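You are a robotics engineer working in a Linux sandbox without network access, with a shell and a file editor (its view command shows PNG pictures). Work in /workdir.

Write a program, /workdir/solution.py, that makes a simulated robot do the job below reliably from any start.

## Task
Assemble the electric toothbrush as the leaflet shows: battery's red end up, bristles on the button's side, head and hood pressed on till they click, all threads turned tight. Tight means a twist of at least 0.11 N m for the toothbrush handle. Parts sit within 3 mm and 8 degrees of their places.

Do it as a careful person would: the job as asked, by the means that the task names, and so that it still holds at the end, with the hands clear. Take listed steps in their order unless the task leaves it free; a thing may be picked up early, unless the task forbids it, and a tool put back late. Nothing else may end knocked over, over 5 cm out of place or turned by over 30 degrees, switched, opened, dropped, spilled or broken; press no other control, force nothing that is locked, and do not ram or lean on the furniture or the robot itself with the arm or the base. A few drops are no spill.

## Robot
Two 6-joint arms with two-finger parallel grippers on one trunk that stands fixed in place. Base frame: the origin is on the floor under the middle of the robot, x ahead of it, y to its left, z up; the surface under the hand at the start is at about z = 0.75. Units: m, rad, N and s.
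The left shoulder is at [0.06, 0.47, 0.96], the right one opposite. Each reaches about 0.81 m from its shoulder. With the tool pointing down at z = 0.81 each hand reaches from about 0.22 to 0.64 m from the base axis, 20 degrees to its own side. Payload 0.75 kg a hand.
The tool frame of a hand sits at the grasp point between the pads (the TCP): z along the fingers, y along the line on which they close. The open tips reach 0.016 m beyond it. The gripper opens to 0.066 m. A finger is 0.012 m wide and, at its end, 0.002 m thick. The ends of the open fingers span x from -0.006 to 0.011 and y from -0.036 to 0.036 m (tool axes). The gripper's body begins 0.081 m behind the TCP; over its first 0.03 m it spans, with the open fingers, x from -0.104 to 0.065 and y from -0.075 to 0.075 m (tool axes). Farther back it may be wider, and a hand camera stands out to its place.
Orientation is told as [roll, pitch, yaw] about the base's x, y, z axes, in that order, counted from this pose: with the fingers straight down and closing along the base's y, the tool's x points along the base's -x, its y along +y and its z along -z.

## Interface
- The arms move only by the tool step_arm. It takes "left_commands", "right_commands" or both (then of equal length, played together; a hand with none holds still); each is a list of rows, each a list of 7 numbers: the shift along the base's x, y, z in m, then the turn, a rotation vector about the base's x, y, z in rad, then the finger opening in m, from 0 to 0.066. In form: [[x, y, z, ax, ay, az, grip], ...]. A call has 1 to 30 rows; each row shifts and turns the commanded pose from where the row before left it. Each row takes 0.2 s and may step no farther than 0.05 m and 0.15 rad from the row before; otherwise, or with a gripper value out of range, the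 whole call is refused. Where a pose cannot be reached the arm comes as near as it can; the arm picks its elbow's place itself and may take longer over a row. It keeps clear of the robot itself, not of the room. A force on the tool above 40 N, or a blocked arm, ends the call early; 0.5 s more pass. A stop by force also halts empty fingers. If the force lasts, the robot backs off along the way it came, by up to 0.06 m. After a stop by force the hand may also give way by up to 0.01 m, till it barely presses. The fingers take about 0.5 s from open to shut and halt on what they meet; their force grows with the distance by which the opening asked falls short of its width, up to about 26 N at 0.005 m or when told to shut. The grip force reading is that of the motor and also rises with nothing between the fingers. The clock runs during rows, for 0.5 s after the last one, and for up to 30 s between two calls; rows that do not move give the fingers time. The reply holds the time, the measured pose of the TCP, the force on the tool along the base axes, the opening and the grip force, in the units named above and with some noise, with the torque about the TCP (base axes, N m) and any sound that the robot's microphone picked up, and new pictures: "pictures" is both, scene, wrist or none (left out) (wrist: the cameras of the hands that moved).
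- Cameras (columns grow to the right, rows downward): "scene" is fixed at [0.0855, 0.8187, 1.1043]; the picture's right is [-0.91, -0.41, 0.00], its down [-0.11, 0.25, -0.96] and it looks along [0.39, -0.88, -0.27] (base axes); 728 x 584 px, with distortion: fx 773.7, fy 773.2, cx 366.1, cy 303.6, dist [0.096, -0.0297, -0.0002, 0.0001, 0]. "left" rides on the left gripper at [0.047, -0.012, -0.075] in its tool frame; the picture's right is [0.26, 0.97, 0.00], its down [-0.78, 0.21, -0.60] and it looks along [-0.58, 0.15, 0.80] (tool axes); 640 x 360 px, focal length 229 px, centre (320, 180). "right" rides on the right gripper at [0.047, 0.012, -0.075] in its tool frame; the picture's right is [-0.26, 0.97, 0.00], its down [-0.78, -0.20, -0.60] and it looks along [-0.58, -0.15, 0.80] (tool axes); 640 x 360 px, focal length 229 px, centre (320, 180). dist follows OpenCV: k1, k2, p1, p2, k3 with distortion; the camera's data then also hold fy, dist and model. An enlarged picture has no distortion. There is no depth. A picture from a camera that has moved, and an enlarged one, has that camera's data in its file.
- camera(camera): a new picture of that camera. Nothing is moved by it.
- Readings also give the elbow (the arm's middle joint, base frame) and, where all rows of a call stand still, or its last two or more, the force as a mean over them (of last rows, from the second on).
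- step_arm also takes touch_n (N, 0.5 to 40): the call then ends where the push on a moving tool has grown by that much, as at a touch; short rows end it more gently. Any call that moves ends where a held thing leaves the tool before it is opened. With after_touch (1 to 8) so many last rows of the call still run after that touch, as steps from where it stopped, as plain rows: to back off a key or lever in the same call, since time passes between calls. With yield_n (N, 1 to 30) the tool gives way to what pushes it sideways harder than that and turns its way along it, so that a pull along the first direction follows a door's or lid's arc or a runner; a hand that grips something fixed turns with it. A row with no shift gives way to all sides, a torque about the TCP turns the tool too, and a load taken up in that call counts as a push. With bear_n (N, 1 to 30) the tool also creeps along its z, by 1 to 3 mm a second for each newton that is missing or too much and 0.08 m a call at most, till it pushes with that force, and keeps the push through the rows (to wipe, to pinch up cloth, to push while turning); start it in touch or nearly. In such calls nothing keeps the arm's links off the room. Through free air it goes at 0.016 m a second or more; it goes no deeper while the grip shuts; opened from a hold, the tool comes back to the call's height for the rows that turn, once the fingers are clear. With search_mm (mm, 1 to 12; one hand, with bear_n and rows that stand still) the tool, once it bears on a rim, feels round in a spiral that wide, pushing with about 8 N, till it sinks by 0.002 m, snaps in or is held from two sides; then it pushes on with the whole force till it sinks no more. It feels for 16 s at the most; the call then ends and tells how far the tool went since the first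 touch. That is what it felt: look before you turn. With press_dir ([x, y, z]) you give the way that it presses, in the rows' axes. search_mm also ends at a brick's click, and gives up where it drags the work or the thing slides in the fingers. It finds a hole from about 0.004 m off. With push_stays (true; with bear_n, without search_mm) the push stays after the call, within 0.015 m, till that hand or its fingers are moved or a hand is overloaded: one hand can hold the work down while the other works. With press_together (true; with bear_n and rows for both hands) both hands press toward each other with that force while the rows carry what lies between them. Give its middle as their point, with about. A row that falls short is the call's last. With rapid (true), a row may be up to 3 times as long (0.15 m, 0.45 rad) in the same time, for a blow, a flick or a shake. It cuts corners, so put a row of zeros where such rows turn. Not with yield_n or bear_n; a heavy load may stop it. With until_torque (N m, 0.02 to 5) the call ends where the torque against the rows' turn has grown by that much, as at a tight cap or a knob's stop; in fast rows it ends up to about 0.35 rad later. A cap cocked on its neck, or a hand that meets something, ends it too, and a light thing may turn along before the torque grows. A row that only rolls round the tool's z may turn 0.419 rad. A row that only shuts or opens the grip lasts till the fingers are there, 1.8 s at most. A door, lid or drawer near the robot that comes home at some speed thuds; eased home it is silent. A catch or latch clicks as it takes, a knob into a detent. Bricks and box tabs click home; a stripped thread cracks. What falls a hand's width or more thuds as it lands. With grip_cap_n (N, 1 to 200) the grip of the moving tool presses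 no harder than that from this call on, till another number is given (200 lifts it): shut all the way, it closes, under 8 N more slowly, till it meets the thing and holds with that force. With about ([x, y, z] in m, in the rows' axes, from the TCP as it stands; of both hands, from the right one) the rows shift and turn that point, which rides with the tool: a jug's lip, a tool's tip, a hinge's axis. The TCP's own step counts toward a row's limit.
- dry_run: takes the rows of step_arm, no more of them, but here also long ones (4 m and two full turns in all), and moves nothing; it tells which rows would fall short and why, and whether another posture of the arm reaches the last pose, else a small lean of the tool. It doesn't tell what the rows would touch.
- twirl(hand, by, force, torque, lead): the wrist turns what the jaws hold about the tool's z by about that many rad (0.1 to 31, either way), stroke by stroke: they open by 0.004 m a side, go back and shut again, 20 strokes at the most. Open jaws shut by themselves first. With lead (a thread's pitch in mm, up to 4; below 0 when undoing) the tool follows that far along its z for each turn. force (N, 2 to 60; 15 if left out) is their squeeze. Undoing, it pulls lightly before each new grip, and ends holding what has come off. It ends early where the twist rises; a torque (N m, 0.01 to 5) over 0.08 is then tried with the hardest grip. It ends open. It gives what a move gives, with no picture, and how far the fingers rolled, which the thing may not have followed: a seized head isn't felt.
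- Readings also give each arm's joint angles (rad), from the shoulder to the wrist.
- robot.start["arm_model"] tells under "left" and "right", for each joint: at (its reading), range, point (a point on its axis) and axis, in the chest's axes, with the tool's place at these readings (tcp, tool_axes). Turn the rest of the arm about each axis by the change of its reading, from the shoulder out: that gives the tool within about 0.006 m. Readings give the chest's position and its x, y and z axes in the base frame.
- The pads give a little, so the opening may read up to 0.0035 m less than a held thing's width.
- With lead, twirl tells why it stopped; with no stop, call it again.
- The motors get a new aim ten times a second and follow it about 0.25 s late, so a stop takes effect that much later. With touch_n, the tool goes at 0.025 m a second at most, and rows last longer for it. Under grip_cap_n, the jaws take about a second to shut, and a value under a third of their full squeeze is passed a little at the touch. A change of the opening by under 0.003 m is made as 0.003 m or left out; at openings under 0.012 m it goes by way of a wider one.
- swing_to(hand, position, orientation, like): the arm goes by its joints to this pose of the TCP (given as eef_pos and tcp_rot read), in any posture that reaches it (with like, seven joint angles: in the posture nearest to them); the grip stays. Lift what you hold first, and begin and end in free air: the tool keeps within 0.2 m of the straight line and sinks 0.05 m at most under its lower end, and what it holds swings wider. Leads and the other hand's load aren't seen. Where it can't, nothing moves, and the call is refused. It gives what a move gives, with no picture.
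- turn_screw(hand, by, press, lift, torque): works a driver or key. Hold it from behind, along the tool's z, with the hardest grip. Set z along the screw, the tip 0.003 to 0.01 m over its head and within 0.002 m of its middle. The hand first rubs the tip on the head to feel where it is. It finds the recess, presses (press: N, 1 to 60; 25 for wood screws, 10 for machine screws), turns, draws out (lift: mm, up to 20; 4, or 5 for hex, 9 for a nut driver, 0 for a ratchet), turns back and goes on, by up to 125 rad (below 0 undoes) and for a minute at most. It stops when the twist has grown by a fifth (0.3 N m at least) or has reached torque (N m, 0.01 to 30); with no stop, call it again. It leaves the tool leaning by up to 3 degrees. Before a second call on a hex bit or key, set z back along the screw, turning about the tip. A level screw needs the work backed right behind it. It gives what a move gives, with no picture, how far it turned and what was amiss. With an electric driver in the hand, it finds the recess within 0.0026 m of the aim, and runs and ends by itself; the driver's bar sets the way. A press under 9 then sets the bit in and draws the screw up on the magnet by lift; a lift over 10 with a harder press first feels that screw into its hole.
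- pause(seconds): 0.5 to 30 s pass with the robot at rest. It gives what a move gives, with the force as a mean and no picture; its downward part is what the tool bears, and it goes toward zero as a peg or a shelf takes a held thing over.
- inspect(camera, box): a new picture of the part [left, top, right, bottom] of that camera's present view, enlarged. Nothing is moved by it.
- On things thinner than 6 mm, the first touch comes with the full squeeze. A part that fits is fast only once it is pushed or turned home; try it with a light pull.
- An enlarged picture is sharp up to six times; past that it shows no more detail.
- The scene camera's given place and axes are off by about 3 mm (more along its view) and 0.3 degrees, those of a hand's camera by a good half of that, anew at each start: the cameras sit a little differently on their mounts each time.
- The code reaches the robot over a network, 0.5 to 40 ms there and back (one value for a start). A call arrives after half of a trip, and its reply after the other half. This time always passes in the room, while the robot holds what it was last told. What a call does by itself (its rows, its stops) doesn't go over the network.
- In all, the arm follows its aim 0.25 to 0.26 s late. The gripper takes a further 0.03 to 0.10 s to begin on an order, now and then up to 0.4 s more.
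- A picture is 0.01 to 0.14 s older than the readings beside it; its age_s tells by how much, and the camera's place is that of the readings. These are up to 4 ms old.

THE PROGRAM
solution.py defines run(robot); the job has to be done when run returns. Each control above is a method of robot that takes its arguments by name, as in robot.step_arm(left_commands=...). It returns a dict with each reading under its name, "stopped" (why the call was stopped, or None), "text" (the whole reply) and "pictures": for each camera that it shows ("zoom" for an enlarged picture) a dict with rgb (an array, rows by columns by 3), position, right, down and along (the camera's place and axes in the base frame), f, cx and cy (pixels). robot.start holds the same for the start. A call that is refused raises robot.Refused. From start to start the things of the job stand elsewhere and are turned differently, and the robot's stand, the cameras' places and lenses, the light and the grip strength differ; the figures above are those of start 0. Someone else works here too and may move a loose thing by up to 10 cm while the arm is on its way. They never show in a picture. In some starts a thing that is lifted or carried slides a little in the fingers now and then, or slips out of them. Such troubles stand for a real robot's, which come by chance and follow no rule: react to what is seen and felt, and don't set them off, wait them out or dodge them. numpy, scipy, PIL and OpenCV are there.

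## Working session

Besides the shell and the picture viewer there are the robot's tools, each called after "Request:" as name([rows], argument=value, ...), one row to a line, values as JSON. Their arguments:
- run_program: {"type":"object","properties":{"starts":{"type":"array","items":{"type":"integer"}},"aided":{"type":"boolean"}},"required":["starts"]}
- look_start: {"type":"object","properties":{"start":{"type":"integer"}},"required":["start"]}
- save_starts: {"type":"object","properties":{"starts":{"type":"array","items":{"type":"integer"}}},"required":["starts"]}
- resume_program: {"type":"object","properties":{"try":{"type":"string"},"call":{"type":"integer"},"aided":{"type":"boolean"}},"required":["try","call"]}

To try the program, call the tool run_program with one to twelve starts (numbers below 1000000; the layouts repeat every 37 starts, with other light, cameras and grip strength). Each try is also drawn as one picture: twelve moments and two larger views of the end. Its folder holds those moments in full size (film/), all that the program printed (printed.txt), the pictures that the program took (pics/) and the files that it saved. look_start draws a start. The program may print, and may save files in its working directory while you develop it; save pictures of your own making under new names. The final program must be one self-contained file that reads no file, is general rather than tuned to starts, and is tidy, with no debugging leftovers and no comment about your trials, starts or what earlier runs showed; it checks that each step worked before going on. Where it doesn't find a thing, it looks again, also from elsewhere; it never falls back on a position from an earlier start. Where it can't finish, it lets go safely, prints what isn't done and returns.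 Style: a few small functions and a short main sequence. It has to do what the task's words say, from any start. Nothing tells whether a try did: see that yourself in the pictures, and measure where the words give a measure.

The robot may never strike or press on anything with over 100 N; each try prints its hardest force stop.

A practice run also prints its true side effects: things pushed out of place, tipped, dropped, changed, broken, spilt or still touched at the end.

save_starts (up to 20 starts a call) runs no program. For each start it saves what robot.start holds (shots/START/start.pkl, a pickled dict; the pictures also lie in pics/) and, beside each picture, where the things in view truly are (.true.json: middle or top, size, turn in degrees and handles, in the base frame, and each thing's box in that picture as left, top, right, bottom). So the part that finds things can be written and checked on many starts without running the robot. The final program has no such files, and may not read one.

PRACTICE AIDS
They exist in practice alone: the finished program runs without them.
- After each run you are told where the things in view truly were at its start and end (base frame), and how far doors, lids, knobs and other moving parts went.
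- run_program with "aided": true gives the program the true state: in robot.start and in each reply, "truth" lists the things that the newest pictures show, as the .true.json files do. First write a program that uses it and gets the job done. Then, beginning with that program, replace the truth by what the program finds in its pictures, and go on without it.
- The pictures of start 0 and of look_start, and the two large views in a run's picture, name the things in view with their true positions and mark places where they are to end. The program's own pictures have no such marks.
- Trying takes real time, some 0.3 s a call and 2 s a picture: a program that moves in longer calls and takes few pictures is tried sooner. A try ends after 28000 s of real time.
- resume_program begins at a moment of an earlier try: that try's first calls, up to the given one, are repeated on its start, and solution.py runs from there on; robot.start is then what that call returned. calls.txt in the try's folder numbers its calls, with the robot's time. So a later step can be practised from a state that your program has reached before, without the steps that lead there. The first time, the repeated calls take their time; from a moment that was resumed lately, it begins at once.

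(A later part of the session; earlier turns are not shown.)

```bash
cd /workdir; cat src/g_find.py src/h_survey.py src/i_parts.py src/j_grips.py
```

```text
# ----------------------------------------------------------- finding things

TEAL, WOOD, ORANGE, RED = (0.64, -0.3, 0.01), (0.81, 0.11, 0.15), (0.65, 0.28, 0.21), (0.65, 0.38, 0.04)
PINE, BLACK = (0.55, -0.17, 0), (0.48, 0.01, 0.02)
WHITE, IVORY, GLASS = (1, 0.01, 0.03), (0.88, 0.04, 0.05), (0.89, -0.04, 0.03)
# Where a thing has which tone: a point (mm), how far out from it toward the eye, and the tone.
SWATCHES = {
    "leaflet": [((x, -94 + up / 2, 3 + up * 0.866), 0, tone) for x, up, tone in (
        (-165, 165, TEAL), (-135, 165, TEAL), (-150, 190, TEAL), (109, 63, PINE), (191, 63, PINE), (150, 22, PINE),
        (150, 104, PINE), (-180, 50, WHITE), (-80, 50, WHITE), (20, 160, WHITE), (120, 220, WHITE))],
    "battery board": [((x, y, 8), 0, WOOD) for x in (-55, 0, 55) for y in (-25, 25)],
    "head board": [((x, y, 8), 0, WOOD) for x in (-80, -25, 25, 80) for y in (-25, 25)],
    "foot": [((0, 0, z), 15.5, TEAL) for z in (8, 16)],
    "battery": [((0, 0, 8), 7, BLACK), ((0, 0, 24), 7, BLACK), ((0, 0, 41), 7, RED), ((0, 0, 45), 7, RED)],
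    "handle": [((0, 0, z), 13, WHITE) for z in (10, 35, 68)],
    "ring": [((0, 0, z), 8, ORANGE) for z in (3, 6)],
    "head": [((0, 0, 8), 6, IVORY), ((0, 0, 20), 4, IVORY), ((0, -3, 55), 3, (0.78, -0.07, -0.04))],
    "hood": [((0, 0, z), 12, GLASS) for z in (12, 42, 72)],
}
HOMES = {"battery": ("battery board", (-35, 0, 8)), "handle": ("battery board", (35, 0, 8)),
         "ring": ("head board", (-60, 0, 16)), "head": ("head board", (0, 0, 8)), "hood": ("head board", (60, 0, 8))}


def likeness(views, name, poses):
    """How well the pictures' colours suit the thing at each pose, from 0 to 1."""
    total = count = 0
    for view in views:
        for point, radius, tone in SWATCHES[name]:
            point = place(poses, np.array(point) * MM)
            point = point + radius * MM * unit(across(view.T[:3, 3] - point, poses[:, :3, 2]))
            u, v, seen = view.pixels(view.project(point))
            total = total + seen * np.exp(-0.5 * norm((view.tone[v, u] - tone) / (0.22, 0.09, 0.07)) ** 2)
            count = count + seen
    return total / (count + 0.5)


def ground(bench, points):
    """The points set down on the desk, or on the board that is there."""
    planks = [bench.group([name]).solids[0] for name in LANDMARKS[1:] if name in bench.at]
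    flat = points * (1, 1, 0) + Z * DESK
    return flat + Z * 8 * MM * (distance(planks, flat + Z * 7 * MM) < MM)[..., None]


def home(bench, name):
    board, point = HOMES[name]
    return bench.at[board] @ pose(np.array(point) * MM)


def standing(bench, name, points):
    if name == "leaflet":
        return pose(points[:, None], spin(Z, np.arange(-114, -65, 3) * DEG)).reshape(-1, 4, 4)
    if name in LANDMARKS:
        return pose(points[:, None], spin(Z, np.arange(0, 360, 6) * DEG)).reshape(-1, 4, 4)
    return pose(ground(bench, points))


def lying(bench, name, points):
    shape = SHAPES[name]
    half = heading(np.arange(0, 360, 10) * DEG) * shape.height / 2
    middle = ground(bench, points)[:, None]
    a, b = (ground(bench, middle + side * half) for side in (-1, 1))
    for end in (a, b):
        end[..., 2] = np.maximum(end[..., 2], middle[..., 2]) + shape.radius
    return along(a, b - a).reshape(-1, 4, 4)


def busy(views, points, radius):
    """How much edge the views show round each point."""
    total = count = 0
    for view in views:
        edges = view.edge_maps(6).max(0).astype(np.float32)
        u, v, seen = view.pixels(view.project(points))
        size = int(2 * radius * view.f / max(np.median(view.depth(points)), 0.1)) + 1
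        total, count = total + cv2.blur(edges, (size, size))[v, u] * seen, count + seen
    return total / (count + 0.5)


def best_of(poses, scores, count):
    return poses[np.argsort(-scores)[:count]]


def candidates(bench, name, views, points):
    """The likeliest poses of a thing over these points of the desk, each unlike those before."""
    shape, pale = bench.shapes[name], name in ("handle", "head", "hood")
    poses = standing(bench, name, points)
    if name in HOMES:
        lively = busy(views, ground(bench, points) + Z * shape.radius, 1.3 * shape.radius)
        poses = np.concatenate([poses, lying(bench, name, best_of(points, lively, 1800))])
    others = set(bench.at) - {name} - set(LANDMARKS[1:] * (name not in LANDMARKS))
    poses = poses[distance(bench.group(others).solids, spot(poses, min(shape.height / 2, 0.04))) > 4 * MM]
    poses = best_of(poses, likeness(views, name, poses), len(poses) // (3 if pale else 20) + 200)
    if name == "head":
        poses = best_of(poses, rate(views, shape, poses, 8), 1000)
        poses = spun(poses[:, None], np.arange(8) * np.pi / 4).reshape(-1, 4, 4)
    if name in HOMES and HOMES[name][0] in bench.at:
        yield home(bench, name)
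    poses = best_of(poses, rate(views, shape, poses, 8) * np.sqrt(likeness(views, name, poses)), 600)
    marks = [(0, 0, 0), (0, 0, shape.height), (shape.radius * (name in LANDMARKS), 0, 0)]
    while len(poses):
        yield poses[0]
        poses = poses[norm(place(poses, marks) - place(poses[0], marks)).max(1) > max(12 * MM, shape.radius / 4)]


def resting(bench, name, T, across_mm, tilt):
    """A guess for a thing that rests near a pose."""
    shape = bench.shapes[name]
    if T[2, 2] > 0.9:
        return Guess(T, spot(T), (across_mm, across_mm, 0.3, 0.1, 0.1, tilt), shape)
    return Guess(T, spot(T, shape.height / 2), (across_mm, across_mm, 3, tilt, tilt, tilt), shape)


def find(bench, name, views, points):
    """Scores from 0 to 1 with the poses at which the views may show a thing, the best first."""
    results = []
    for _, T in zip(range(10), candidates(bench, name, views, points)):
        body = resting(bench, name, T, 4, 2 if name in LANDMARKS else 6)
        support = hunt(views, body, 300, 1, 5)
        results.append((support * np.sqrt(likeness(views, name, body.T[None])[0]), body.T))
    return sorted(results, key=lambda result: -result[0])


# ------------------------------------------------------------ getting to know

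def take_bearings(bench, arm):
    """A wide view, which also teaches the arm its errors if the landmarks are found in it."""
    view = bench.picture(arm)
    landmarks = bench.group(LANDMARKS + ("foot",))
    body = Guess(pose(), view.about, (1e-3,) * 6, landmarks)
    if register(view, landmarks, pose(), 2500) > 0.25:
        adjust([view], [body], (2,))
        arm.sightings = arm.sightings[-11:] + [view]
        arm.calibrate()
        arm.white = np.median([view.white for view in arm.sightings])
        return view


def scan(bench, arm, count):
    """Go to postures that differ and that show the most of the desk, and yield at each."""
    points = bench.area(0.03)
    interest = np.exp(-(norm(points - arm.shoulder) / 0.8) ** 6) * (1 + 3 * (points[:, 0] < bench.at["leaflet"][0, 3] - 0.09))
    visited = np.empty((0, 6))
    for _ in range(count):
        q, cost = bench.viewpoints(arm, points[interest > np.median(interest)], bench.unexplored + 0.16, bench.unexplored + 0.28)
        in_hand = place(inv(arm.model(q)), points)
        shown = arm.lens.pixels(arm.lens.project(in_hand))[2] * np.minimum(0.33 / norm(in_hand - arm.mount[:3, 3]), 1) ** 2
        gain = shown @ interest
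        novelty = norm((q[:, None] - visited) * (2, 1, 1, 1, 1, 0.3)).min(1, initial=1.3)
        best = np.argsort(0.5 * cost - 3 * gain / gain.max() - novelty)[:3]
        bench.travel_to_any(arm, q[best])
        interest, visited = interest * (1 - 0.7 * shown[best[0]]), np.vstack([visited, arm.q])
        yield


def grid(xs, ys, step):
    return np.mgrid[slice(*xs, step), slice(*ys, step), :1].reshape(3, -1).T + Z * DESK


def spot_landmarks(bench, views):
    """Note the leaflet, the boards and the foot where the views show them. Tells whether enough was found."""
    for name in ("leaflet", "head board", "battery board") + ("foot",) * (not bench.holder("foot")):
        if name == "leaflet":
            points = grid((0.4, 0.85), (-0.35, 0.45), 0.011)
        else:
            points = bench.area(4 * MM if name == "foot" else 8 * MM)
        before = bench.at.pop(name, pose())
        score, T = find(bench, name, views, points)[0]
        LOG('landmark', name, score, at=spot(T) * 1e3)
        if score > 0.24:
            bench.at[name] = pose(spot(T), before[:3, :3]) if name == "foot" else T
        elif name == "leaflet":
            return False
    return len(bench.at) > 2


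def fit_together(bench, views):
    bodies = {name: resting(bench, name, T, 4, 1) for name, T in bench.at.items()}
    adjust(views, list(bodies.values()), (5, 4, 4, 3, 3, 2.5, 2, 2, 2))
    bench.at = {name: body.T for name, body in bodies.items()}


def park(bench):
    for arm in bench.arms:
        bench.travel(arm, PARKED)


def survey(bench):
    """Look the bench over from several places, which also calibrates the arms. Gives the views."""
    bench.unexplored = max(0.1, bench.shapes["foot"].height)
    bench.at = {name: T for name, T in bench.at.items() if name not in HOMES}
    if "leaflet" not in bench.at and not spot_landmarks(bench, [bench.picture()]):
        park(bench)
        if not spot_landmarks(bench, [bench.picture()]):
            raise Mishap("the leaflet and the boards are not to be seen")
    views = []
    for arm in bench.free_arms():
        arm.fingers(WIDE)
        for _ in scan(bench, arm, 5):
            if not arm.knows_fingers:
                arm.find_fingers(bench.picture(arm, place(arm.T, FINGERTIPS)))
            views.append(take_bearings(bench, arm))
        bench.travel(arm, PARKED)
    views = [view for view in views if view] + [bench.picture()]
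    fit_together(bench, views)
    if not spot_landmarks(bench, views) or "foot" not in bench.at and not bench.holder("foot"):
        raise Mishap("the leaflet, a board or the foot is not to be seen")
    fit_together(bench, views)
    bench.scene_fix = views[-1].T @ inv(views[-1].told)
    for arm in bench.arms:
        arm.calibrate()
    return views


# ------------------------------------------------------ keeping track of parts

def end_for_end(shape, T):
    return T @ pose(Z * shape.height, spin(X, np.pi))


def sight(bench, arm, name):
    """Fit a resting thing in an enlarged picture. Gives the view if it shows the thing clearly."""
    shape = bench.shapes[name]
    view = bench.picture(arm, envelope(shape, bench.at[name]))
    if view is None:
        return None
    body = resting(bench, name, bench.at[name], 3, 4)
    support, = match([view], [body])
    LOG('sight', name, view, [body], support)
    if support > 0.33 and (name == "foot" or likeness([view], name, body.T[None])[0] > 0.2):
        bench.at[name] = body.T
        return view


def examine(bench, name):
    """Look at a loose part from two sides to be sure of it, and of which end is which."""
    shape, views = bench.shapes[name], []
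    arm = min(bench.free_arms(), key=lambda arm: norm(arm.shoulder - spot(bench.at[name])))
    for _ in range(4):
        T = bench.at[name]
        before = [view.T[:3, 3] - spot(T) for view in views]
        bench.watch(arm, envelope(shape, T), 0.16, 0.24, lambda d: 1.5 * norm(across(unit(d), T[:3, 2])) ** 2 + np.min(
            [angle(d, b) for b in before] + [0 * d[:, 0] + 0.8], 0) * 2, [name])
        view = sight(bench, arm, name)
        if view is None and not views:
            return False
        views += [view] * bool(view)
        fits = []
        for U in (bench.at[name], end_for_end(shape, bench.at[name]))[:1 + (name == "hood")]:
            body = resting(bench, name, U, 2, 3)
            if U[2, 2] < -0.9:
                body.root = resting(bench, name, bench.at[name], 2, 3).root
            fits.append((np.mean([hunt([view], body, 1000) for view in views]), body))
        fits.sort(key=lambda fit: -fit[0])
        adjust(views, [fits[0][1]], (8, 6, 4, 3, 2, 2))
        bench.at[name] = fits[0][1].T
        LOG('examine', name, view, [fits[0][1]], [round(f[0],2) for f in fits])
        if name != "hood" or len(views) > 1 and fits[0][0] - fits[1][0] > 0.035:
            break
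    return True


def search(bench, name, views):
    """Find a loose part in the views, and check the likeliest places closely."""
    tried = []
    bench.at.pop(name, None)
    for score, T in find(bench, name, views, bench.area(5 * MM)):
        middle = spot(T, SHAPES[name].height / 2)
        if score > 0.15 and len(tried) < 3 and all(norm(middle - point) > 0.03 for point in tried):
            tried.append(middle)
            bench.at[name] = T
            if examine(bench, name):
                return True
            del bench.at[name]
    return False


# ------------------------------------------------- choosing grips and places

# In millimetres: where along a part it may be held, and its thickness there; how high above the desk it sits on the
# toothbrush, and the heights at which it halts on its way down. Last, the most that it is pressed with (N).
Part = namedtuple("Part", "heights thickness seat stops press")
PARTS = {"foot": Part((35,), 27, 0, (), 0),
         "battery": Part((41, 37), 14.2, 6, (45, 12), 0),
         "handle": Part((30, 23, 70), 27.5, 29, (65, 44, 29.5), 0),
         "ring": Part((4.5,), 16.5, 107, (141, 122, 110), 0),
         "head": Part((20, 15), 11, 115, (141, 125), 21),
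         "hood": Part((30, 38, 22, 50, 64), 24, 99, (189, 150, 124, 101), 27)}
TILTS = np.array([-125, -90, -70, -55, -45, -30, 0, 20, 35, 45, 55, 62, 70, 80, 90, 105, 125]) * DEG
SPINS = np.arange(48) * np.pi / 24
STAND_OFF = 60 * MM
PAD = np.array([3, 0, 9]) * MM


def opening(name, spare=12):
    return (PARTS[name].thickness + spare) * MM


def grips(name):
    """The part's pose in the tool's frame for each way to hold it, and the cost of each at each spin round the part."""
    shape, heights = SHAPES[name], PARTS[name].heights
    tilt, height, depth = (a.ravel() for a in np.meshgrid(TILTS, heights, (5, 9, 12)))
    holds = pose((3 * X + depth[:, None] * Z) * MM, spin(Y, np.pi + tilt)) @ pose(-Z * height[:, None] * MM)
    axis = place(holds, core(shape, 20))
    fits = (distance(shape.solids, place(inv(holds), HAND_BALLS[:, :3])) > HAND_BALLS[:, 3] + 3 * MM).all(1)
    fits &= ((axis[..., 2] > 22 * MM - STAND_OFF) | (np.abs(axis[..., 0]) > 30 * MM)).all(1)
    cost = np.abs(tilt - 40 * DEG) + (tilt < 0) + 0.06 * depth + 0.02 * np.abs(height - heights[0])
    cost = cost[:, None] + 0 * SPINS
    if name == "head":
        bristles = -spun(holds[:, None], -SPINS)[..., :3, 1]
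        askew = angle(bristles, -holds[:, None, :3, 0])
        cost += np.where((np.abs(bristles[..., 1]) > 0.3) & (np.abs(tilt[:, None]) < 60 * DEG), np.inf, np.minimum(askew, 1.2))
    return holds[fits], cost[fits]


def effort(bench, arm, name, tools, rise):
    """What it costs to have the tool at each of these poses, to rise from there and to draw back."""
    shape, tools = tools.shape[:-2], tools.reshape(-1, 4, 4)
    q, cost = postures(arm, tools)
    back = -tools[:, :3, 2] * STAND_OFF
    for shift, spare in ((0 * back, 0.5 * MM), (back / 3, 2 * MM), (back, 6 * MM), (0 * back + Z * rise, 2 * MM)):
        k = np.flatnonzero(cost < 8)
        if len(k):
            there = arm.reach(moved(tools[k], shift[k]), np.sign(q[k, 4]))
            room = bench.clearance(arm, there, opening(name), [name]) - spare
            cost[k] += 0.4 * awkwardness(there) + np.where(room > 0, 0.6 * np.exp(-np.abs(room) / (3 * MM)), np.inf)
            cost[k] += np.where(np.abs(there - q[k]).max(1) < 0.8, 0, np.inf)
    return np.where(cost < 8, cost, np.inf).reshape(shape)


def efforts(bench, name, T, rise=40 * MM):
    """The effort at a part's pose for each arm, each grip and each spin round the part."""
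    tools = spun(T, SPINS) @ inv(grips(name)[0])[:, None]
    return np.array([effort(bench, arm, name, tools, rise) for arm in bench.arms])


def choose_grip(bench, name, take, put):
    """From the efforts at two places: the least cost, with its arm and the part's pose in that tool."""
    holds, liking = grips(name)
    cost = liking + take + put.min(2, keepdims=True) + RNG.random((len(holds), 1)) * min(0.3 * bench.mishaps, 0.9)
    a, h, s = np.unravel_index(cost.argmin(), cost.shape)
    return cost.min(), bench.arms[a], spun(holds[h], -SPINS[s])


def goal_on_toothbrush(bench, name):
    """Where a part is let go, and how far above that it is brought."""
    stops = PARTS[name].stops
    return bench.at["foot"] @ lift(stops[-1]), (stops[0] + 22 - stops[-1]) * MM


def free_points(bench, name):
    """Points that are surely on the desk, as they lie no farther out than the boards do, and the room round each."""
    frame = bench.at["leaflet"]
    corners = np.vstack([place(inv(frame) @ bench.at[board], bench.shapes[board].members[0][0].points)
                         for board in LANDMARKS[1:] if board in bench.at])
    points = bench.area(0.01)
    local = place(inv(frame), points)
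    points = ground(bench, points)[(local[:, 1] > corners[:, 1].min() + 20 * MM) & (np.abs(local[:, 0]) < np.abs(corners[:, 0]).max())]
    return points, distance(bench.group(set(bench.at) - {name}).solids, points + Z * 5 * MM)


def from_above(arm, points, height):
    """The posture with the fingers straight down at a height over each point (mm), and the wrist's roll at zero."""
    q = arm.reach(pose(points + Z * height * MM, TOOL_DOWN), 1)
    return q * (1, 1, 1, 1, 1, 0)


def screwing_effort(arm, points):
    return sum(awkwardness(from_above(arm, points, height)) for height in (105, 165))


def choose_site(bench):
    """Where the foot should stand for the work, if it is not well enough where it is."""
    points, room = free_points(bench, "foot")
    here = spot(bench.at["foot"])
    points = np.vstack([here, points])
    room = np.r_[distance(bench.group(set(bench.at) - {"foot"}).solids, here + Z * 5 * MM), room]
    far = np.max([norm((points - arm.shoulder)[:, :2]) for arm in bench.arms], 0)
    cost = (np.min([screwing_effort(arm, points) for arm in bench.arms], 0) * 3 + 6 * np.maximum(far - 0.66, 0)
            + np.exp((35 * MM - room) / 0.01) + norm(points - here))
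    best = 1 + np.where(room > 27 * MM, cost, np.inf)[1:].argmin()
    LOG('site', '', here=here, cost=cost[0], best=points[best], there=cost[best])
    return pose(points[best]) if cost[0] > cost[best] + 0.8 else None


def resting_places(bench, name, upright):
    """Poses on the bare desk from which a part is likely to be taken more easily, the most promising first."""
    shape = SHAPES[name]
    points, room = free_points(bench, name)
    solids = bench.group(set(bench.at) - {name}).solids
    if upright:
        poses = pose(points, spin(Z, -np.pi / 2))
    else:
        axes = heading(np.array([130, 155, 180, 205, 230]) * DEG)
        poses = along(points[:, None] + Z * shape.radius + axes * -shape.height / 2, axes).reshape(-1, 4, 4)
        poses = poses[norm(spot(poses, shape.height)[:, None, :2] - points[:, :2]).min(1) < 0.015]
    axis = place(poses, core(shape))
    room = distance(solids, axis * (1, 1, 0) + Z * (DESK + 5 * MM)).min(1) - shape.radius
    far = np.sort([norm(axis[:, 3] - arm.shoulder) for arm in bench.arms], 0)
    cost = np.exp((20 * MM - room) / 0.01) + 8 * np.maximum(far[0] - 0.52, 0) + 3 * far[1]
    cost += np.exp((0.055 - distance(bench.group({"foot"} - {name}).solids, axis[:, 3])) / 0.025)
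    poses = poses[room > 4 * MM][np.argsort(cost[room > 4 * MM])]
    while len(poses):
        yield poses[0]
        poses = poses[norm(place(poses, core(shape, 2)) - place(poses[0], core(shape, 2))).max(1) > 0.045]


def choose_stopover(bench, name, take, put=None):
    """The best place at which to set a part down on its way: the cost of the harder leg, the pose, the arm and the hold."""
    best = np.inf, None, None, None
    for count, T in zip(range(12), resting_places(bench, name, upright=name in ("ring", "head"))):
        between = efforts(bench, name, T)
        first, arm, hold = choose_grip(bench, name, take, between)
        cost = first - 1.5 if put is None else max(first - 1.5, choose_grip(bench, name, between, put)[0])
        if cost < best[0]:
            best = cost, T, arm, hold
        if best[0] < 2.2 + 0.4 * count:
            break
    return best
```

```bash
cd /workdir; cat src/k_handling.py src/l_build.py
```

```text
# --------------------------------------------------------- taking and putting

def grip_point(arm):
    """Where the held part's axis passes between the pads, in the tool's frame."""
    return spot(arm.hold, (PAD - spot(arm.hold)) @ arm.hold[:3, 2])


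def look_at(bench, arm, name):
    """See where a thing stands to this hand."""
    view = sight(bench, arm, name)
    if view is None:
        raise Mishap(f"the {name} is not where it was")
    arm.trust(view)
    return view


def grips_it(arm, name):
    return 0.6 * PARTS[name].thickness < arm.gap / MM < PARTS[name].thickness + 3.5


def shut_on(arm, name):
    arm.fingers(0)
    LOG('gap', name, gap=arm.gap * 1e3, force=arm.reply[arm.side + '_grasp_force'])
    if not grips_it(arm, name):
        raise Mishap(f"the fingers missed the {name}")


def pick(bench, arm, name, hold):
    """Grip a part so that it has this pose in the tool's frame."""
    T = bench.at[name] @ inv(hold)
    arm.fingers(opening(name))
    bench.travel(arm, arm.reach(T @ lift(-STAND_OFF / MM), np.sign(postures(arm, T)[0][4])))
    look_at(bench, arm, name)
    T, arm.hold = bench.at[name] @ inv(hold), hold
    arm.approach(T, grip_point(arm), T[:3, 2], 2.2 * MM)
    LOG('grasp', name, miss=arm.miss(T, grip_point(arm)) * 1e3, turn=offset(T, arm.T, T[:3, 3])[3:] / DEG)
    shut_on(arm, name)
    H = inv(arm.T) @ bench.at.pop(name)
    arm.hold = pose(spot(H) * (1, 0, 1), arc(H[:3, 2], H[:3, 2] * (1, 0, 1)) @ H[:3, :3])
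    arm.load, arm.clicked = name, False


def rise(arm, by):
    arm.glide(moved(arm.T, Z * by), pace=4 * MM)


def held(arm, slide):
    """A guess for the part in the hand, which may have slid by some millimetres."""
    T = arm.T @ arm.hold
    side = unit(across(arm.T[:3, 1], T[:3, 2]))
    axes = np.stack([np.cross(side, T[:3, 2]), side, T[:3, 2]], 1)
    return Guess(T, place(arm.T, grip_point(arm)), (slide, 0.7, slide, 1, 1.5 * slide, 2), SHAPES[arm.load], axes)


def check_load(bench, arm):
    """See how the part lies in the fingers."""
    view = bench.picture(arm, envelope(SHAPES[arm.load], arm.T @ arm.hold))
    near, far = held(arm, 1.5), held(arm, 5)
    support, body = max((hunt([view], near, 2000, 4, 8) + 0.04, near), (hunt([view], far, 5000, 5, 8), far),
                        key=lambda fit: fit[0])
    LOG('load', arm.load, view, [body], support, change=offset(body.T, body.expected, body.about) * np.repeat([1e3, 1 / DEG], 3))
    if support > 0.3:
        arm.hold = inv(arm.T) @ body.T


def tool_for(arm, T):
    """The tool's pose, near its present one, that has the held part at T; round parts may be spun."""
    now = arm.T @ arm.hold
    if arm.load != "head":
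        T = pose(spot(T), arc(now[:3, 2], T[:3, 2]) @ now[:3, :3])
    return T @ inv(arm.hold)


def carry(bench, arm, parts, height):
    """Bring the held part to a height over the easiest of these poses."""
    tools = parts @ inv(arm.hold)
    cost = effort(bench, arm, arm.load, tools, height)
    if np.isinf(cost.min()):
        raise Mishap(f"the {arm.load} cannot be put in its place as it is held")
    T = tools[cost.argmin()]
    bench.travel(arm, arm.reach(moved(T, Z * height), np.sign(postures(arm, T)[0][4])))
    return parts[cost.argmin()]


def let_go(arm, spare):
    """Open the fingers and draw the hand back along them."""
    arm.steer(arm.relaxed())
    arm.load = None
    arm.fingers(arm.gap + spare * MM)
    arm.glide(arm.T @ lift(-STAND_OFF / MM), pace=4 * MM)


def put_down(bench, arm, T):
    """Set the held part on the desk at T, spun as suits the arm."""
    name = arm.load
    T = carry(bench, arm, spun(T, SPINS), 40 * MM)
    check_load(bench, arm)
    view = take_bearings(bench, arm)
    if view:
        arm.trust(view)
    goal, point = T @ inv(arm.hold), grip_point(arm)
    arm.approach(moved(goal, Z * 5 * MM), point, -Z, 4 * MM)
    arm.advance(moved(goal, -Z * 3 * MM), point, -Z, 2 * MM, give=4 * MM)
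    LOG('down', name, miss=arm.miss(goal, point) * 1e3)
    bench.at[name] = T
    let_go(arm, 14)
    look_at(bench, arm, name)


def unload(bench, arm):
    """Set the held part down wherever that is easy."""
    for upright in (True, False):
        for _, T in zip(range(15), resting_places(bench, arm.load, upright)):
            if effort(bench, arm, arm.load, spun(T, SPINS) @ inv(arm.hold), 40 * MM).min() < 4:
                return put_down(bench, arm, T)
    raise Mishap(f"there is no place to put the {arm.load} down")


def move(bench, name, T, arm, hold):
    LOG('move', name, to=spot(T) * 1e3, axis=T[:3, 2], tilt=np.arctan2(-hold[0, 2], -hold[2, 2]) / DEG, left=arm.mirror < 0)
    pick(bench, arm, name, hold)
    rise(arm, 40 * MM)
    put_down(bench, arm, T)


def make_room(bench, name):
    """Move aside the loose part that lies closest to this one."""
    axis = place(bench.at[name], core(SHAPES[name]))
    for other in sorted(set(bench.at) & set(HOMES) - {name}, key=lambda n: distance(bench.group([n]).solids, axis).min()):
        cost, *how = choose_stopover(bench, other, efforts(bench, other, bench.at[other]))
        if np.isfinite(cost):
            return move(bench, other, *how)
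    raise Mishap(f"the {name} cannot be gripped where it is")


def plan_grip(bench, name):
    """The arm and the hold that take a part to the toothbrush; things are moved first where there is no good one."""
    if name not in bench.at:
        raise Mishap(f"the {name} is not to be found")
    for changes_left in (3, 2, 1, 0):
        take, put = efforts(bench, name, bench.at[name]), efforts(bench, name, *goal_on_toothbrush(bench, name))
        cost, arm, hold = choose_grip(bench, name, take, put)
        LOG('grip', name, cost=min(cost, 99), tilt=np.arctan2(-hold[0, 2], -hold[2, 2]) / DEG, left=arm.mirror < 0, take=min(take.min(), 99))
        if cost < 4 or not changes_left:
            break
        detour, *how = choose_stopover(bench, name, take, put)
        if detour < min(cost - 1, 6):
            move(bench, name, *how)
        elif cost < 6:
            break
        else:
            make_room(bench, name)
    if np.isinf(cost):
        raise Mishap(f"the {name} cannot be brought to the toothbrush")
    return arm, hold


# ----------------------------------------------------- building the toothbrush

BUTTON = np.array([0, -13.8, 76.5]) * MM
TIGHT, SURELY_TIGHT = 0.125, 0.17


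def joint_region(bench, name, T):
    """Points round the lower end of a part at T and round the toothbrush below it."""
    stack = bench.shapes["foot"]
    low = min(spot(T)[2] - DESK, stack.height) - 35 * MM - 0.7 * SHAPES[name].height
    return np.vstack([envelope(SHAPES[name], T, high=65 * MM), envelope(stack, bench.at["foot"], low)])


def stand_by(bench, arm, name, T, near=0.2):
    """Let the other hand's camera watch a part at T and the toothbrush, from the side."""
    own = unit(across(place(arm.T, arm.mount[:3, 3]) - spot(bench.at["foot"]), Z))
    front = -bench.at["foot"][:3, 1] * (name == "head")
    bench.watch(bench.other(arm), joint_region(bench, name, T), near, near + 0.13,
                lambda d: (unit(d) @ front - 4 * norm(d) - 2 * unit(d)[:, 2] ** 2
                           - 3 * np.abs(np.abs(unit(across(d, Z)) @ own) - 0.45)), ["foot"])


def see_joint(bench, arm, name, part):
    """Fit a part and the toothbrush together, in both hands' pictures. Gives the part's support."""
    base = resting(bench, "foot", bench.at["foot"], 2, 0.1)
    views = [bench.picture(a, joint_region(bench, name, part.T)) for a in (arm, bench.other(arm))]
    if None in views:
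        raise Mishap("the toothbrush is out of sight")
    supports = match(views, [part, base])
    for view in views:
        LOG('joint', name, view, [part, base], supports, **({} if view is views[0] else dict(change=offset(part.T, part.expected, part.about) * np.repeat([1e3, 1 / DEG], 3), off=(spot(part.T) - spot(base.T)) * 1e3, tilt=part.T[:2, 2] / DEG, spin=rotvec((inv(base.T) @ part.T)[:3, :3])[2] / DEG)))
    if supports[1] < 0.27:
        raise Mishap("the toothbrush is not where it was")
    arm.trust(views[0])
    bench.at["foot"] = base.T
    if "ring" in bench.built:
        any(find_button(bench, view, within=5 * DEG) for view in views)
    return supports[0]


def measure(bench, arm):
    """See how the held part stands to the toothbrush."""
    for _ in range(2):
        part = held(arm, 1.5)
        if see_joint(bench, arm, arm.load, part) > 0.25:
            arm.hold = inv(arm.T) @ part.T
            return
        check_load(bench, arm)
    raise Mishap(f"the {arm.load} is not to be seen in the hand")


def on_toothbrush(bench, T):
    """How high (mm) a part at T is on the toothbrush, or None if it is not on it."""
    x, y, z = spot(inv(bench.at["foot"]) @ T)
    if np.hypot(x, y) < 8 * MM and 0 < z < bench.shapes["foot"].height and T[2, 2] > 0.9:
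        return z / MM


def tip_height(arm):
    return (spot(arm.T @ arm.hold)[2] - DESK) / MM


def over_axis(bench, arm, height):
    """The tool's pose that has the held part upright on the toothbrush's axis; the hood makes way for the bristles."""
    aside = -3 * Y * (arm.load == "hood" and height > 140)
    return tool_for(arm, bench.at["foot"] @ pose((aside + height * Z) * MM))


def hover(bench, arm, height):
    """Bring the held part's lower end down to this height over the toothbrush, by sight."""
    for _ in range(5):
        measure(bench, arm)
        T, tip = over_axis(bench, arm, height), spot(arm.hold)
        miss, tilt = arm.miss(T, tip), norm(offset(T, arm.T, tip)[3:])
        if norm(miss[:2]) < 2 * MM and abs(miss[2]) < 4 * MM and tilt < 1.8 * DEG:
            return
        arm.approach(T, tip, -Z, 2 * MM)


def sink(bench, arm):
    """Lower the held part from stop to stop, looking at each. Tells whether it got down."""
    part = PARTS[arm.load]
    for height in part.stops[1:]:
        if height < tip_height(arm):
            arm.advance(over_axis(bench, arm, height), spot(arm.hold), -Z, 3 * MM)
            measure(bench, arm)
            if tip_height(arm) > height + 2.7:
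                return False
    return True


def thread_on(bench, arm):
    """Get the held part down onto the toothbrush; where it catches, lift it and aim anew."""
    first = PARTS[arm.load].stops[0]
    for _ in range(4):
        if on_toothbrush(bench, arm.T @ arm.hold) is None:
            hover(bench, arm, first)
        else:
            measure(bench, arm)
        if sink(bench, arm) or arm.clicked:
            return
        LOG('caught', arm.load, at=tip_height(arm))
        rise(arm, (first + 10 - tip_height(arm)) * MM)
    raise Mishap(f"the {arm.load} does not go on")


def press_home(arm):
    """Press the held part down, harder and harder, till it clicks."""
    T, part, force = arm.T, PARTS[arm.load], 6
    while not arm.clicked and force <= part.press and tip_height(arm) > part.seat - 8:
        before = tip_height(arm)
        arm.steer(arm.bear(arm.reach(moved(T, Z * (arm.T - T)[2, 3])) + arm.sag, force, spot(arm.hold)))
        LOG('press', arm.load, f=force, tip=tip_height(arm), F=arm.reply[arm.side + '_force'], gap=arm.gap * 1e3, side=(arm.T - T)[:2, 3] * 1e3)
        force += 3 * (tip_height(arm) > before - 1)


def see_seat(bench, arm, name, height):
    """The pose of a part that is expected on the toothbrush at about this height."""
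    T = bench.at["foot"] @ lift(height)
    part = Guess(T, spot(T), (1.5, 1.5, 3, 1, 1, 4), SHAPES[name])
    if see_joint(bench, arm, name, part) < 0.25 or on_toothbrush(bench, part.T) is None:
        raise Mishap(f"the {name} is not on the toothbrush")
    return part.T


def clasp(bench, arm, height, roll):
    """The tool's pose on the toothbrush's axis with the fingers straight down, and the wrist at this roll."""
    T = pose(spot(bench.at["foot"], height * MM), TOOL_DOWN)
    return spun(T, roll - arm.mirror * arm.reach(T, 1)[5])


def wrist_arm(bench):
    return min(bench.free_arms(), key=lambda arm: screwing_effort(arm, spot(bench.at["foot"])))


def go_above(bench, arm, roll):
    arm.fingers(opening("handle"))
    bench.travel(arm, arm.reach(clasp(bench, arm, 155, roll), 1))


def twist_handle(bench, arm, by, force):
    """Grip the handle from above, clear of its button, push and turn it. Gives the twist that it took."""
    T = clasp(bench, arm, bench.built["handle"] + 80, arm.mirror * arm.q[5])
    arm.approach(T, PAD * Z, -Z, 1.5 * MM)
    LOG('clasp', '', miss=arm.miss(T, PAD * Z) * 1e3, tilt=arm.T[:2, 2] / DEG)
    shut_on(arm, "handle")
    aim = arm.bear(arm.relaxed(), force, 0 * Z)
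    arm.steer(aim)
    twist = arm.roll(aim, by)
    LOG('twist', '', twist, F=arm.reply[arm.side + '_force'], z=(arm.T[2, 3] - DESK) * 1e3)
    let_go(arm, 16)
    return twist


def screw_tight(bench):
    """Screw the handle down, pushing so that the desk holds the foot, till the twist is enough."""
    arm, force = wrist_arm(bench), 21
    go_above(bench, arm, -2.6)
    stand_by(bench, arm, "handle", bench.at["foot"] @ lift(60), near=0.28)
    idle, twist = arm.roll(arm.aimed(), 1), 0
    for _ in range(14):
        go_above(bench, arm, -2.6)
        height = bench.built.pop("handle")
        bench.note_seat("foot", 0)
        try:
            height = on_toothbrush(bench, see_seat(bench, arm, "handle", height))
        finally:
            bench.note_seat("handle", height)
        if height < 25.3 and twist > (SURELY_TIGHT if force < 33 else TIGHT):
            return bench.note_seat("handle", 24)
        force = min(force + 4 * (height < 25.3), 33)
        twist = twist_handle(bench, arm, 5.2, force) - idle
    raise Mishap("the handle does not get tight")


def find_button(bench, view, within=0.0):
    """Tells whether the view shows the whole button; if so, the foot's -y is made to point to it within that angle."""
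    base = spot(bench.at["foot"])
    sides = bearing(view.T[:3, 3] - base) + np.arange(-62, 63) * DEG
    points = base + norm(BUTTON[:2]) * heading(sides)[:, None] + Z * (BUTTON[2] + np.arange(-6, 7)[:, None] * MM)
    u, v, seen = view.pixels(view.project(points))
    teal = (seen & (view.tone[v, u, 1] < -0.2 * view.tone[v, u, 0])).sum(1)
    LOG('button', '', count=teal.sum(), width=(teal > 3).sum(), at=sides @ teal / (teal.sum() + 1e-9) / DEG, off=(sides @ teal / (teal.sum() + 1e-9) - sides[62]) / DEG)
    side = sides @ teal / max(teal.sum(), 1)
    whole = 350 < teal.sum() < 650 and abs(side - sides[62]) < 36 * DEG and seen[np.abs(sides - side) < 25 * DEG].all()
    if whole and angle(heading(side), -bench.at["foot"][:3, 1]) > within:
        bench.at["foot"] = pose(base, spin(Z, side + np.pi / 2))
    return whole


def turn_button(bench, side):
    """Turn the toothbrush on the desk till its button points to this side."""
    arm = wrist_arm(bench)
    for roll in (0, 1.05, -1.05, 2.1, -2.1, 2.8):
        go_above(bench, arm, roll)
        if find_button(bench, look_at(bench, arm, "foot")):
            break
    else:
        raise Mishap("the button is not to be seen")
    by = wrap(bearing(-bench.at["foot"][:3, 1]) - side)
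    if abs(by) > 10 * DEG:
        go_above(bench, arm, -by / 2)
        look_at(bench, arm, "foot")
        twist_handle(bench, arm, by, 0)
        bench.at["foot"] = spun(bench.at["foot"], -by)


def face_button(bench, arm, hold):
    """Turn the button to where the bristles of a head in this hold go best, and see exactly where it points."""
    T, height = goal_on_toothbrush(bench, "head")
    fronts = -spun(T, SPINS)[:, :3, 1]
    cost = np.minimum(effort(bench, arm, "head", spun(T, SPINS) @ inv(hold), height), 9) + 2 * np.maximum(fronts[:, 0], 0)
    front = fronts[sum(np.roll(cost, k) for k in (-1, 0, 0, 1)).argmin()]
    watcher = min(bench.free_arms(), key=lambda a: angle(across(a.shoulder - spot(T), Z), front))
    for _ in range(3):
        turn_button(bench, bearing(front))
        region = envelope(bench.shapes["foot"], bench.at["foot"], 40 * MM, 110 * MM)
        bench.watch(watcher, region, 0.14, 0.26, lambda d: 5 * unit(across(d, Z)) @ front + unit(d) @ front, ["foot"])
        if find_button(bench, look_at(bench, watcher, "foot")) and angle(-bench.at["foot"][:3, 1], front) < 20 * DEG:
            return
    raise Mishap("the button does not face the right way")


def fetch(bench, name):
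    """Get a part into a hand and over the toothbrush. Gives that arm."""
    arm = bench.holder(name)
    arm, hold = (arm, arm.hold) if arm else plan_grip(bench, name)
    seated = not arm.load and on_toothbrush(bench, bench.at[name])
    if name == "head" and not seated:
        face_button(bench, arm, hold)
    if not arm.load:
        pick(bench, arm, name, hold)
        KEEP(bench, name + '_held')
        if not seated:
            rise(arm, 40 * MM)
    if not seated:
        T, height = goal_on_toothbrush(bench, name)
        carry(bench, arm, spun(T, SPINS[:1 if name == "head" else None]), height)
    return arm


def accept(bench, arm, name):
    """Count a part that was left on the toothbrush as built in, if it sits in its place."""
    part = PARTS[name]
    bench.at[name] = bench.at["foot"] @ lift(part.seat)
    bench.at[name] = see_seat(bench, arm, name, part.seat)
    if on_toothbrush(bench, bench.at[name]) < part.seat + 2.5 and (arm.clicked or not part.press):
        del bench.at[name]
        bench.note_seat(name, part.seat)
        arm.clicked = False


def fit_part(bench, name):
    """Put a part on the toothbrush, and see that it sits in its place."""
    for _ in range(3):
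        if name in bench.built:
            return
        arm = fetch(bench, name)
        stand_by(bench, arm, name, bench.at["foot"] @ lift((PARTS[name].stops[0] + PARTS[name].seat) / 2))
        check_load(bench, arm)
        KEEP(bench, name + '_brought')
        thread_on(bench, arm)
        press_home(arm)
        bench.at[name] = arm.T @ arm.hold
        let_go(arm, 22)
        accept(bench, arm, name)
    if name not in bench.built:
        raise Mishap(f"the {name} does not go home")


def place_foot(bench):
    """Stand the foot where both arms can work on it."""
    site = choose_site(bench)
    if site is not None:
        cost, arm, hold = choose_grip(bench, "foot", efforts(bench, "foot", bench.at["foot"]), efforts(bench, "foot", site))
        if np.isfinite(cost):
            move(bench, "foot", site, arm, hold)
```

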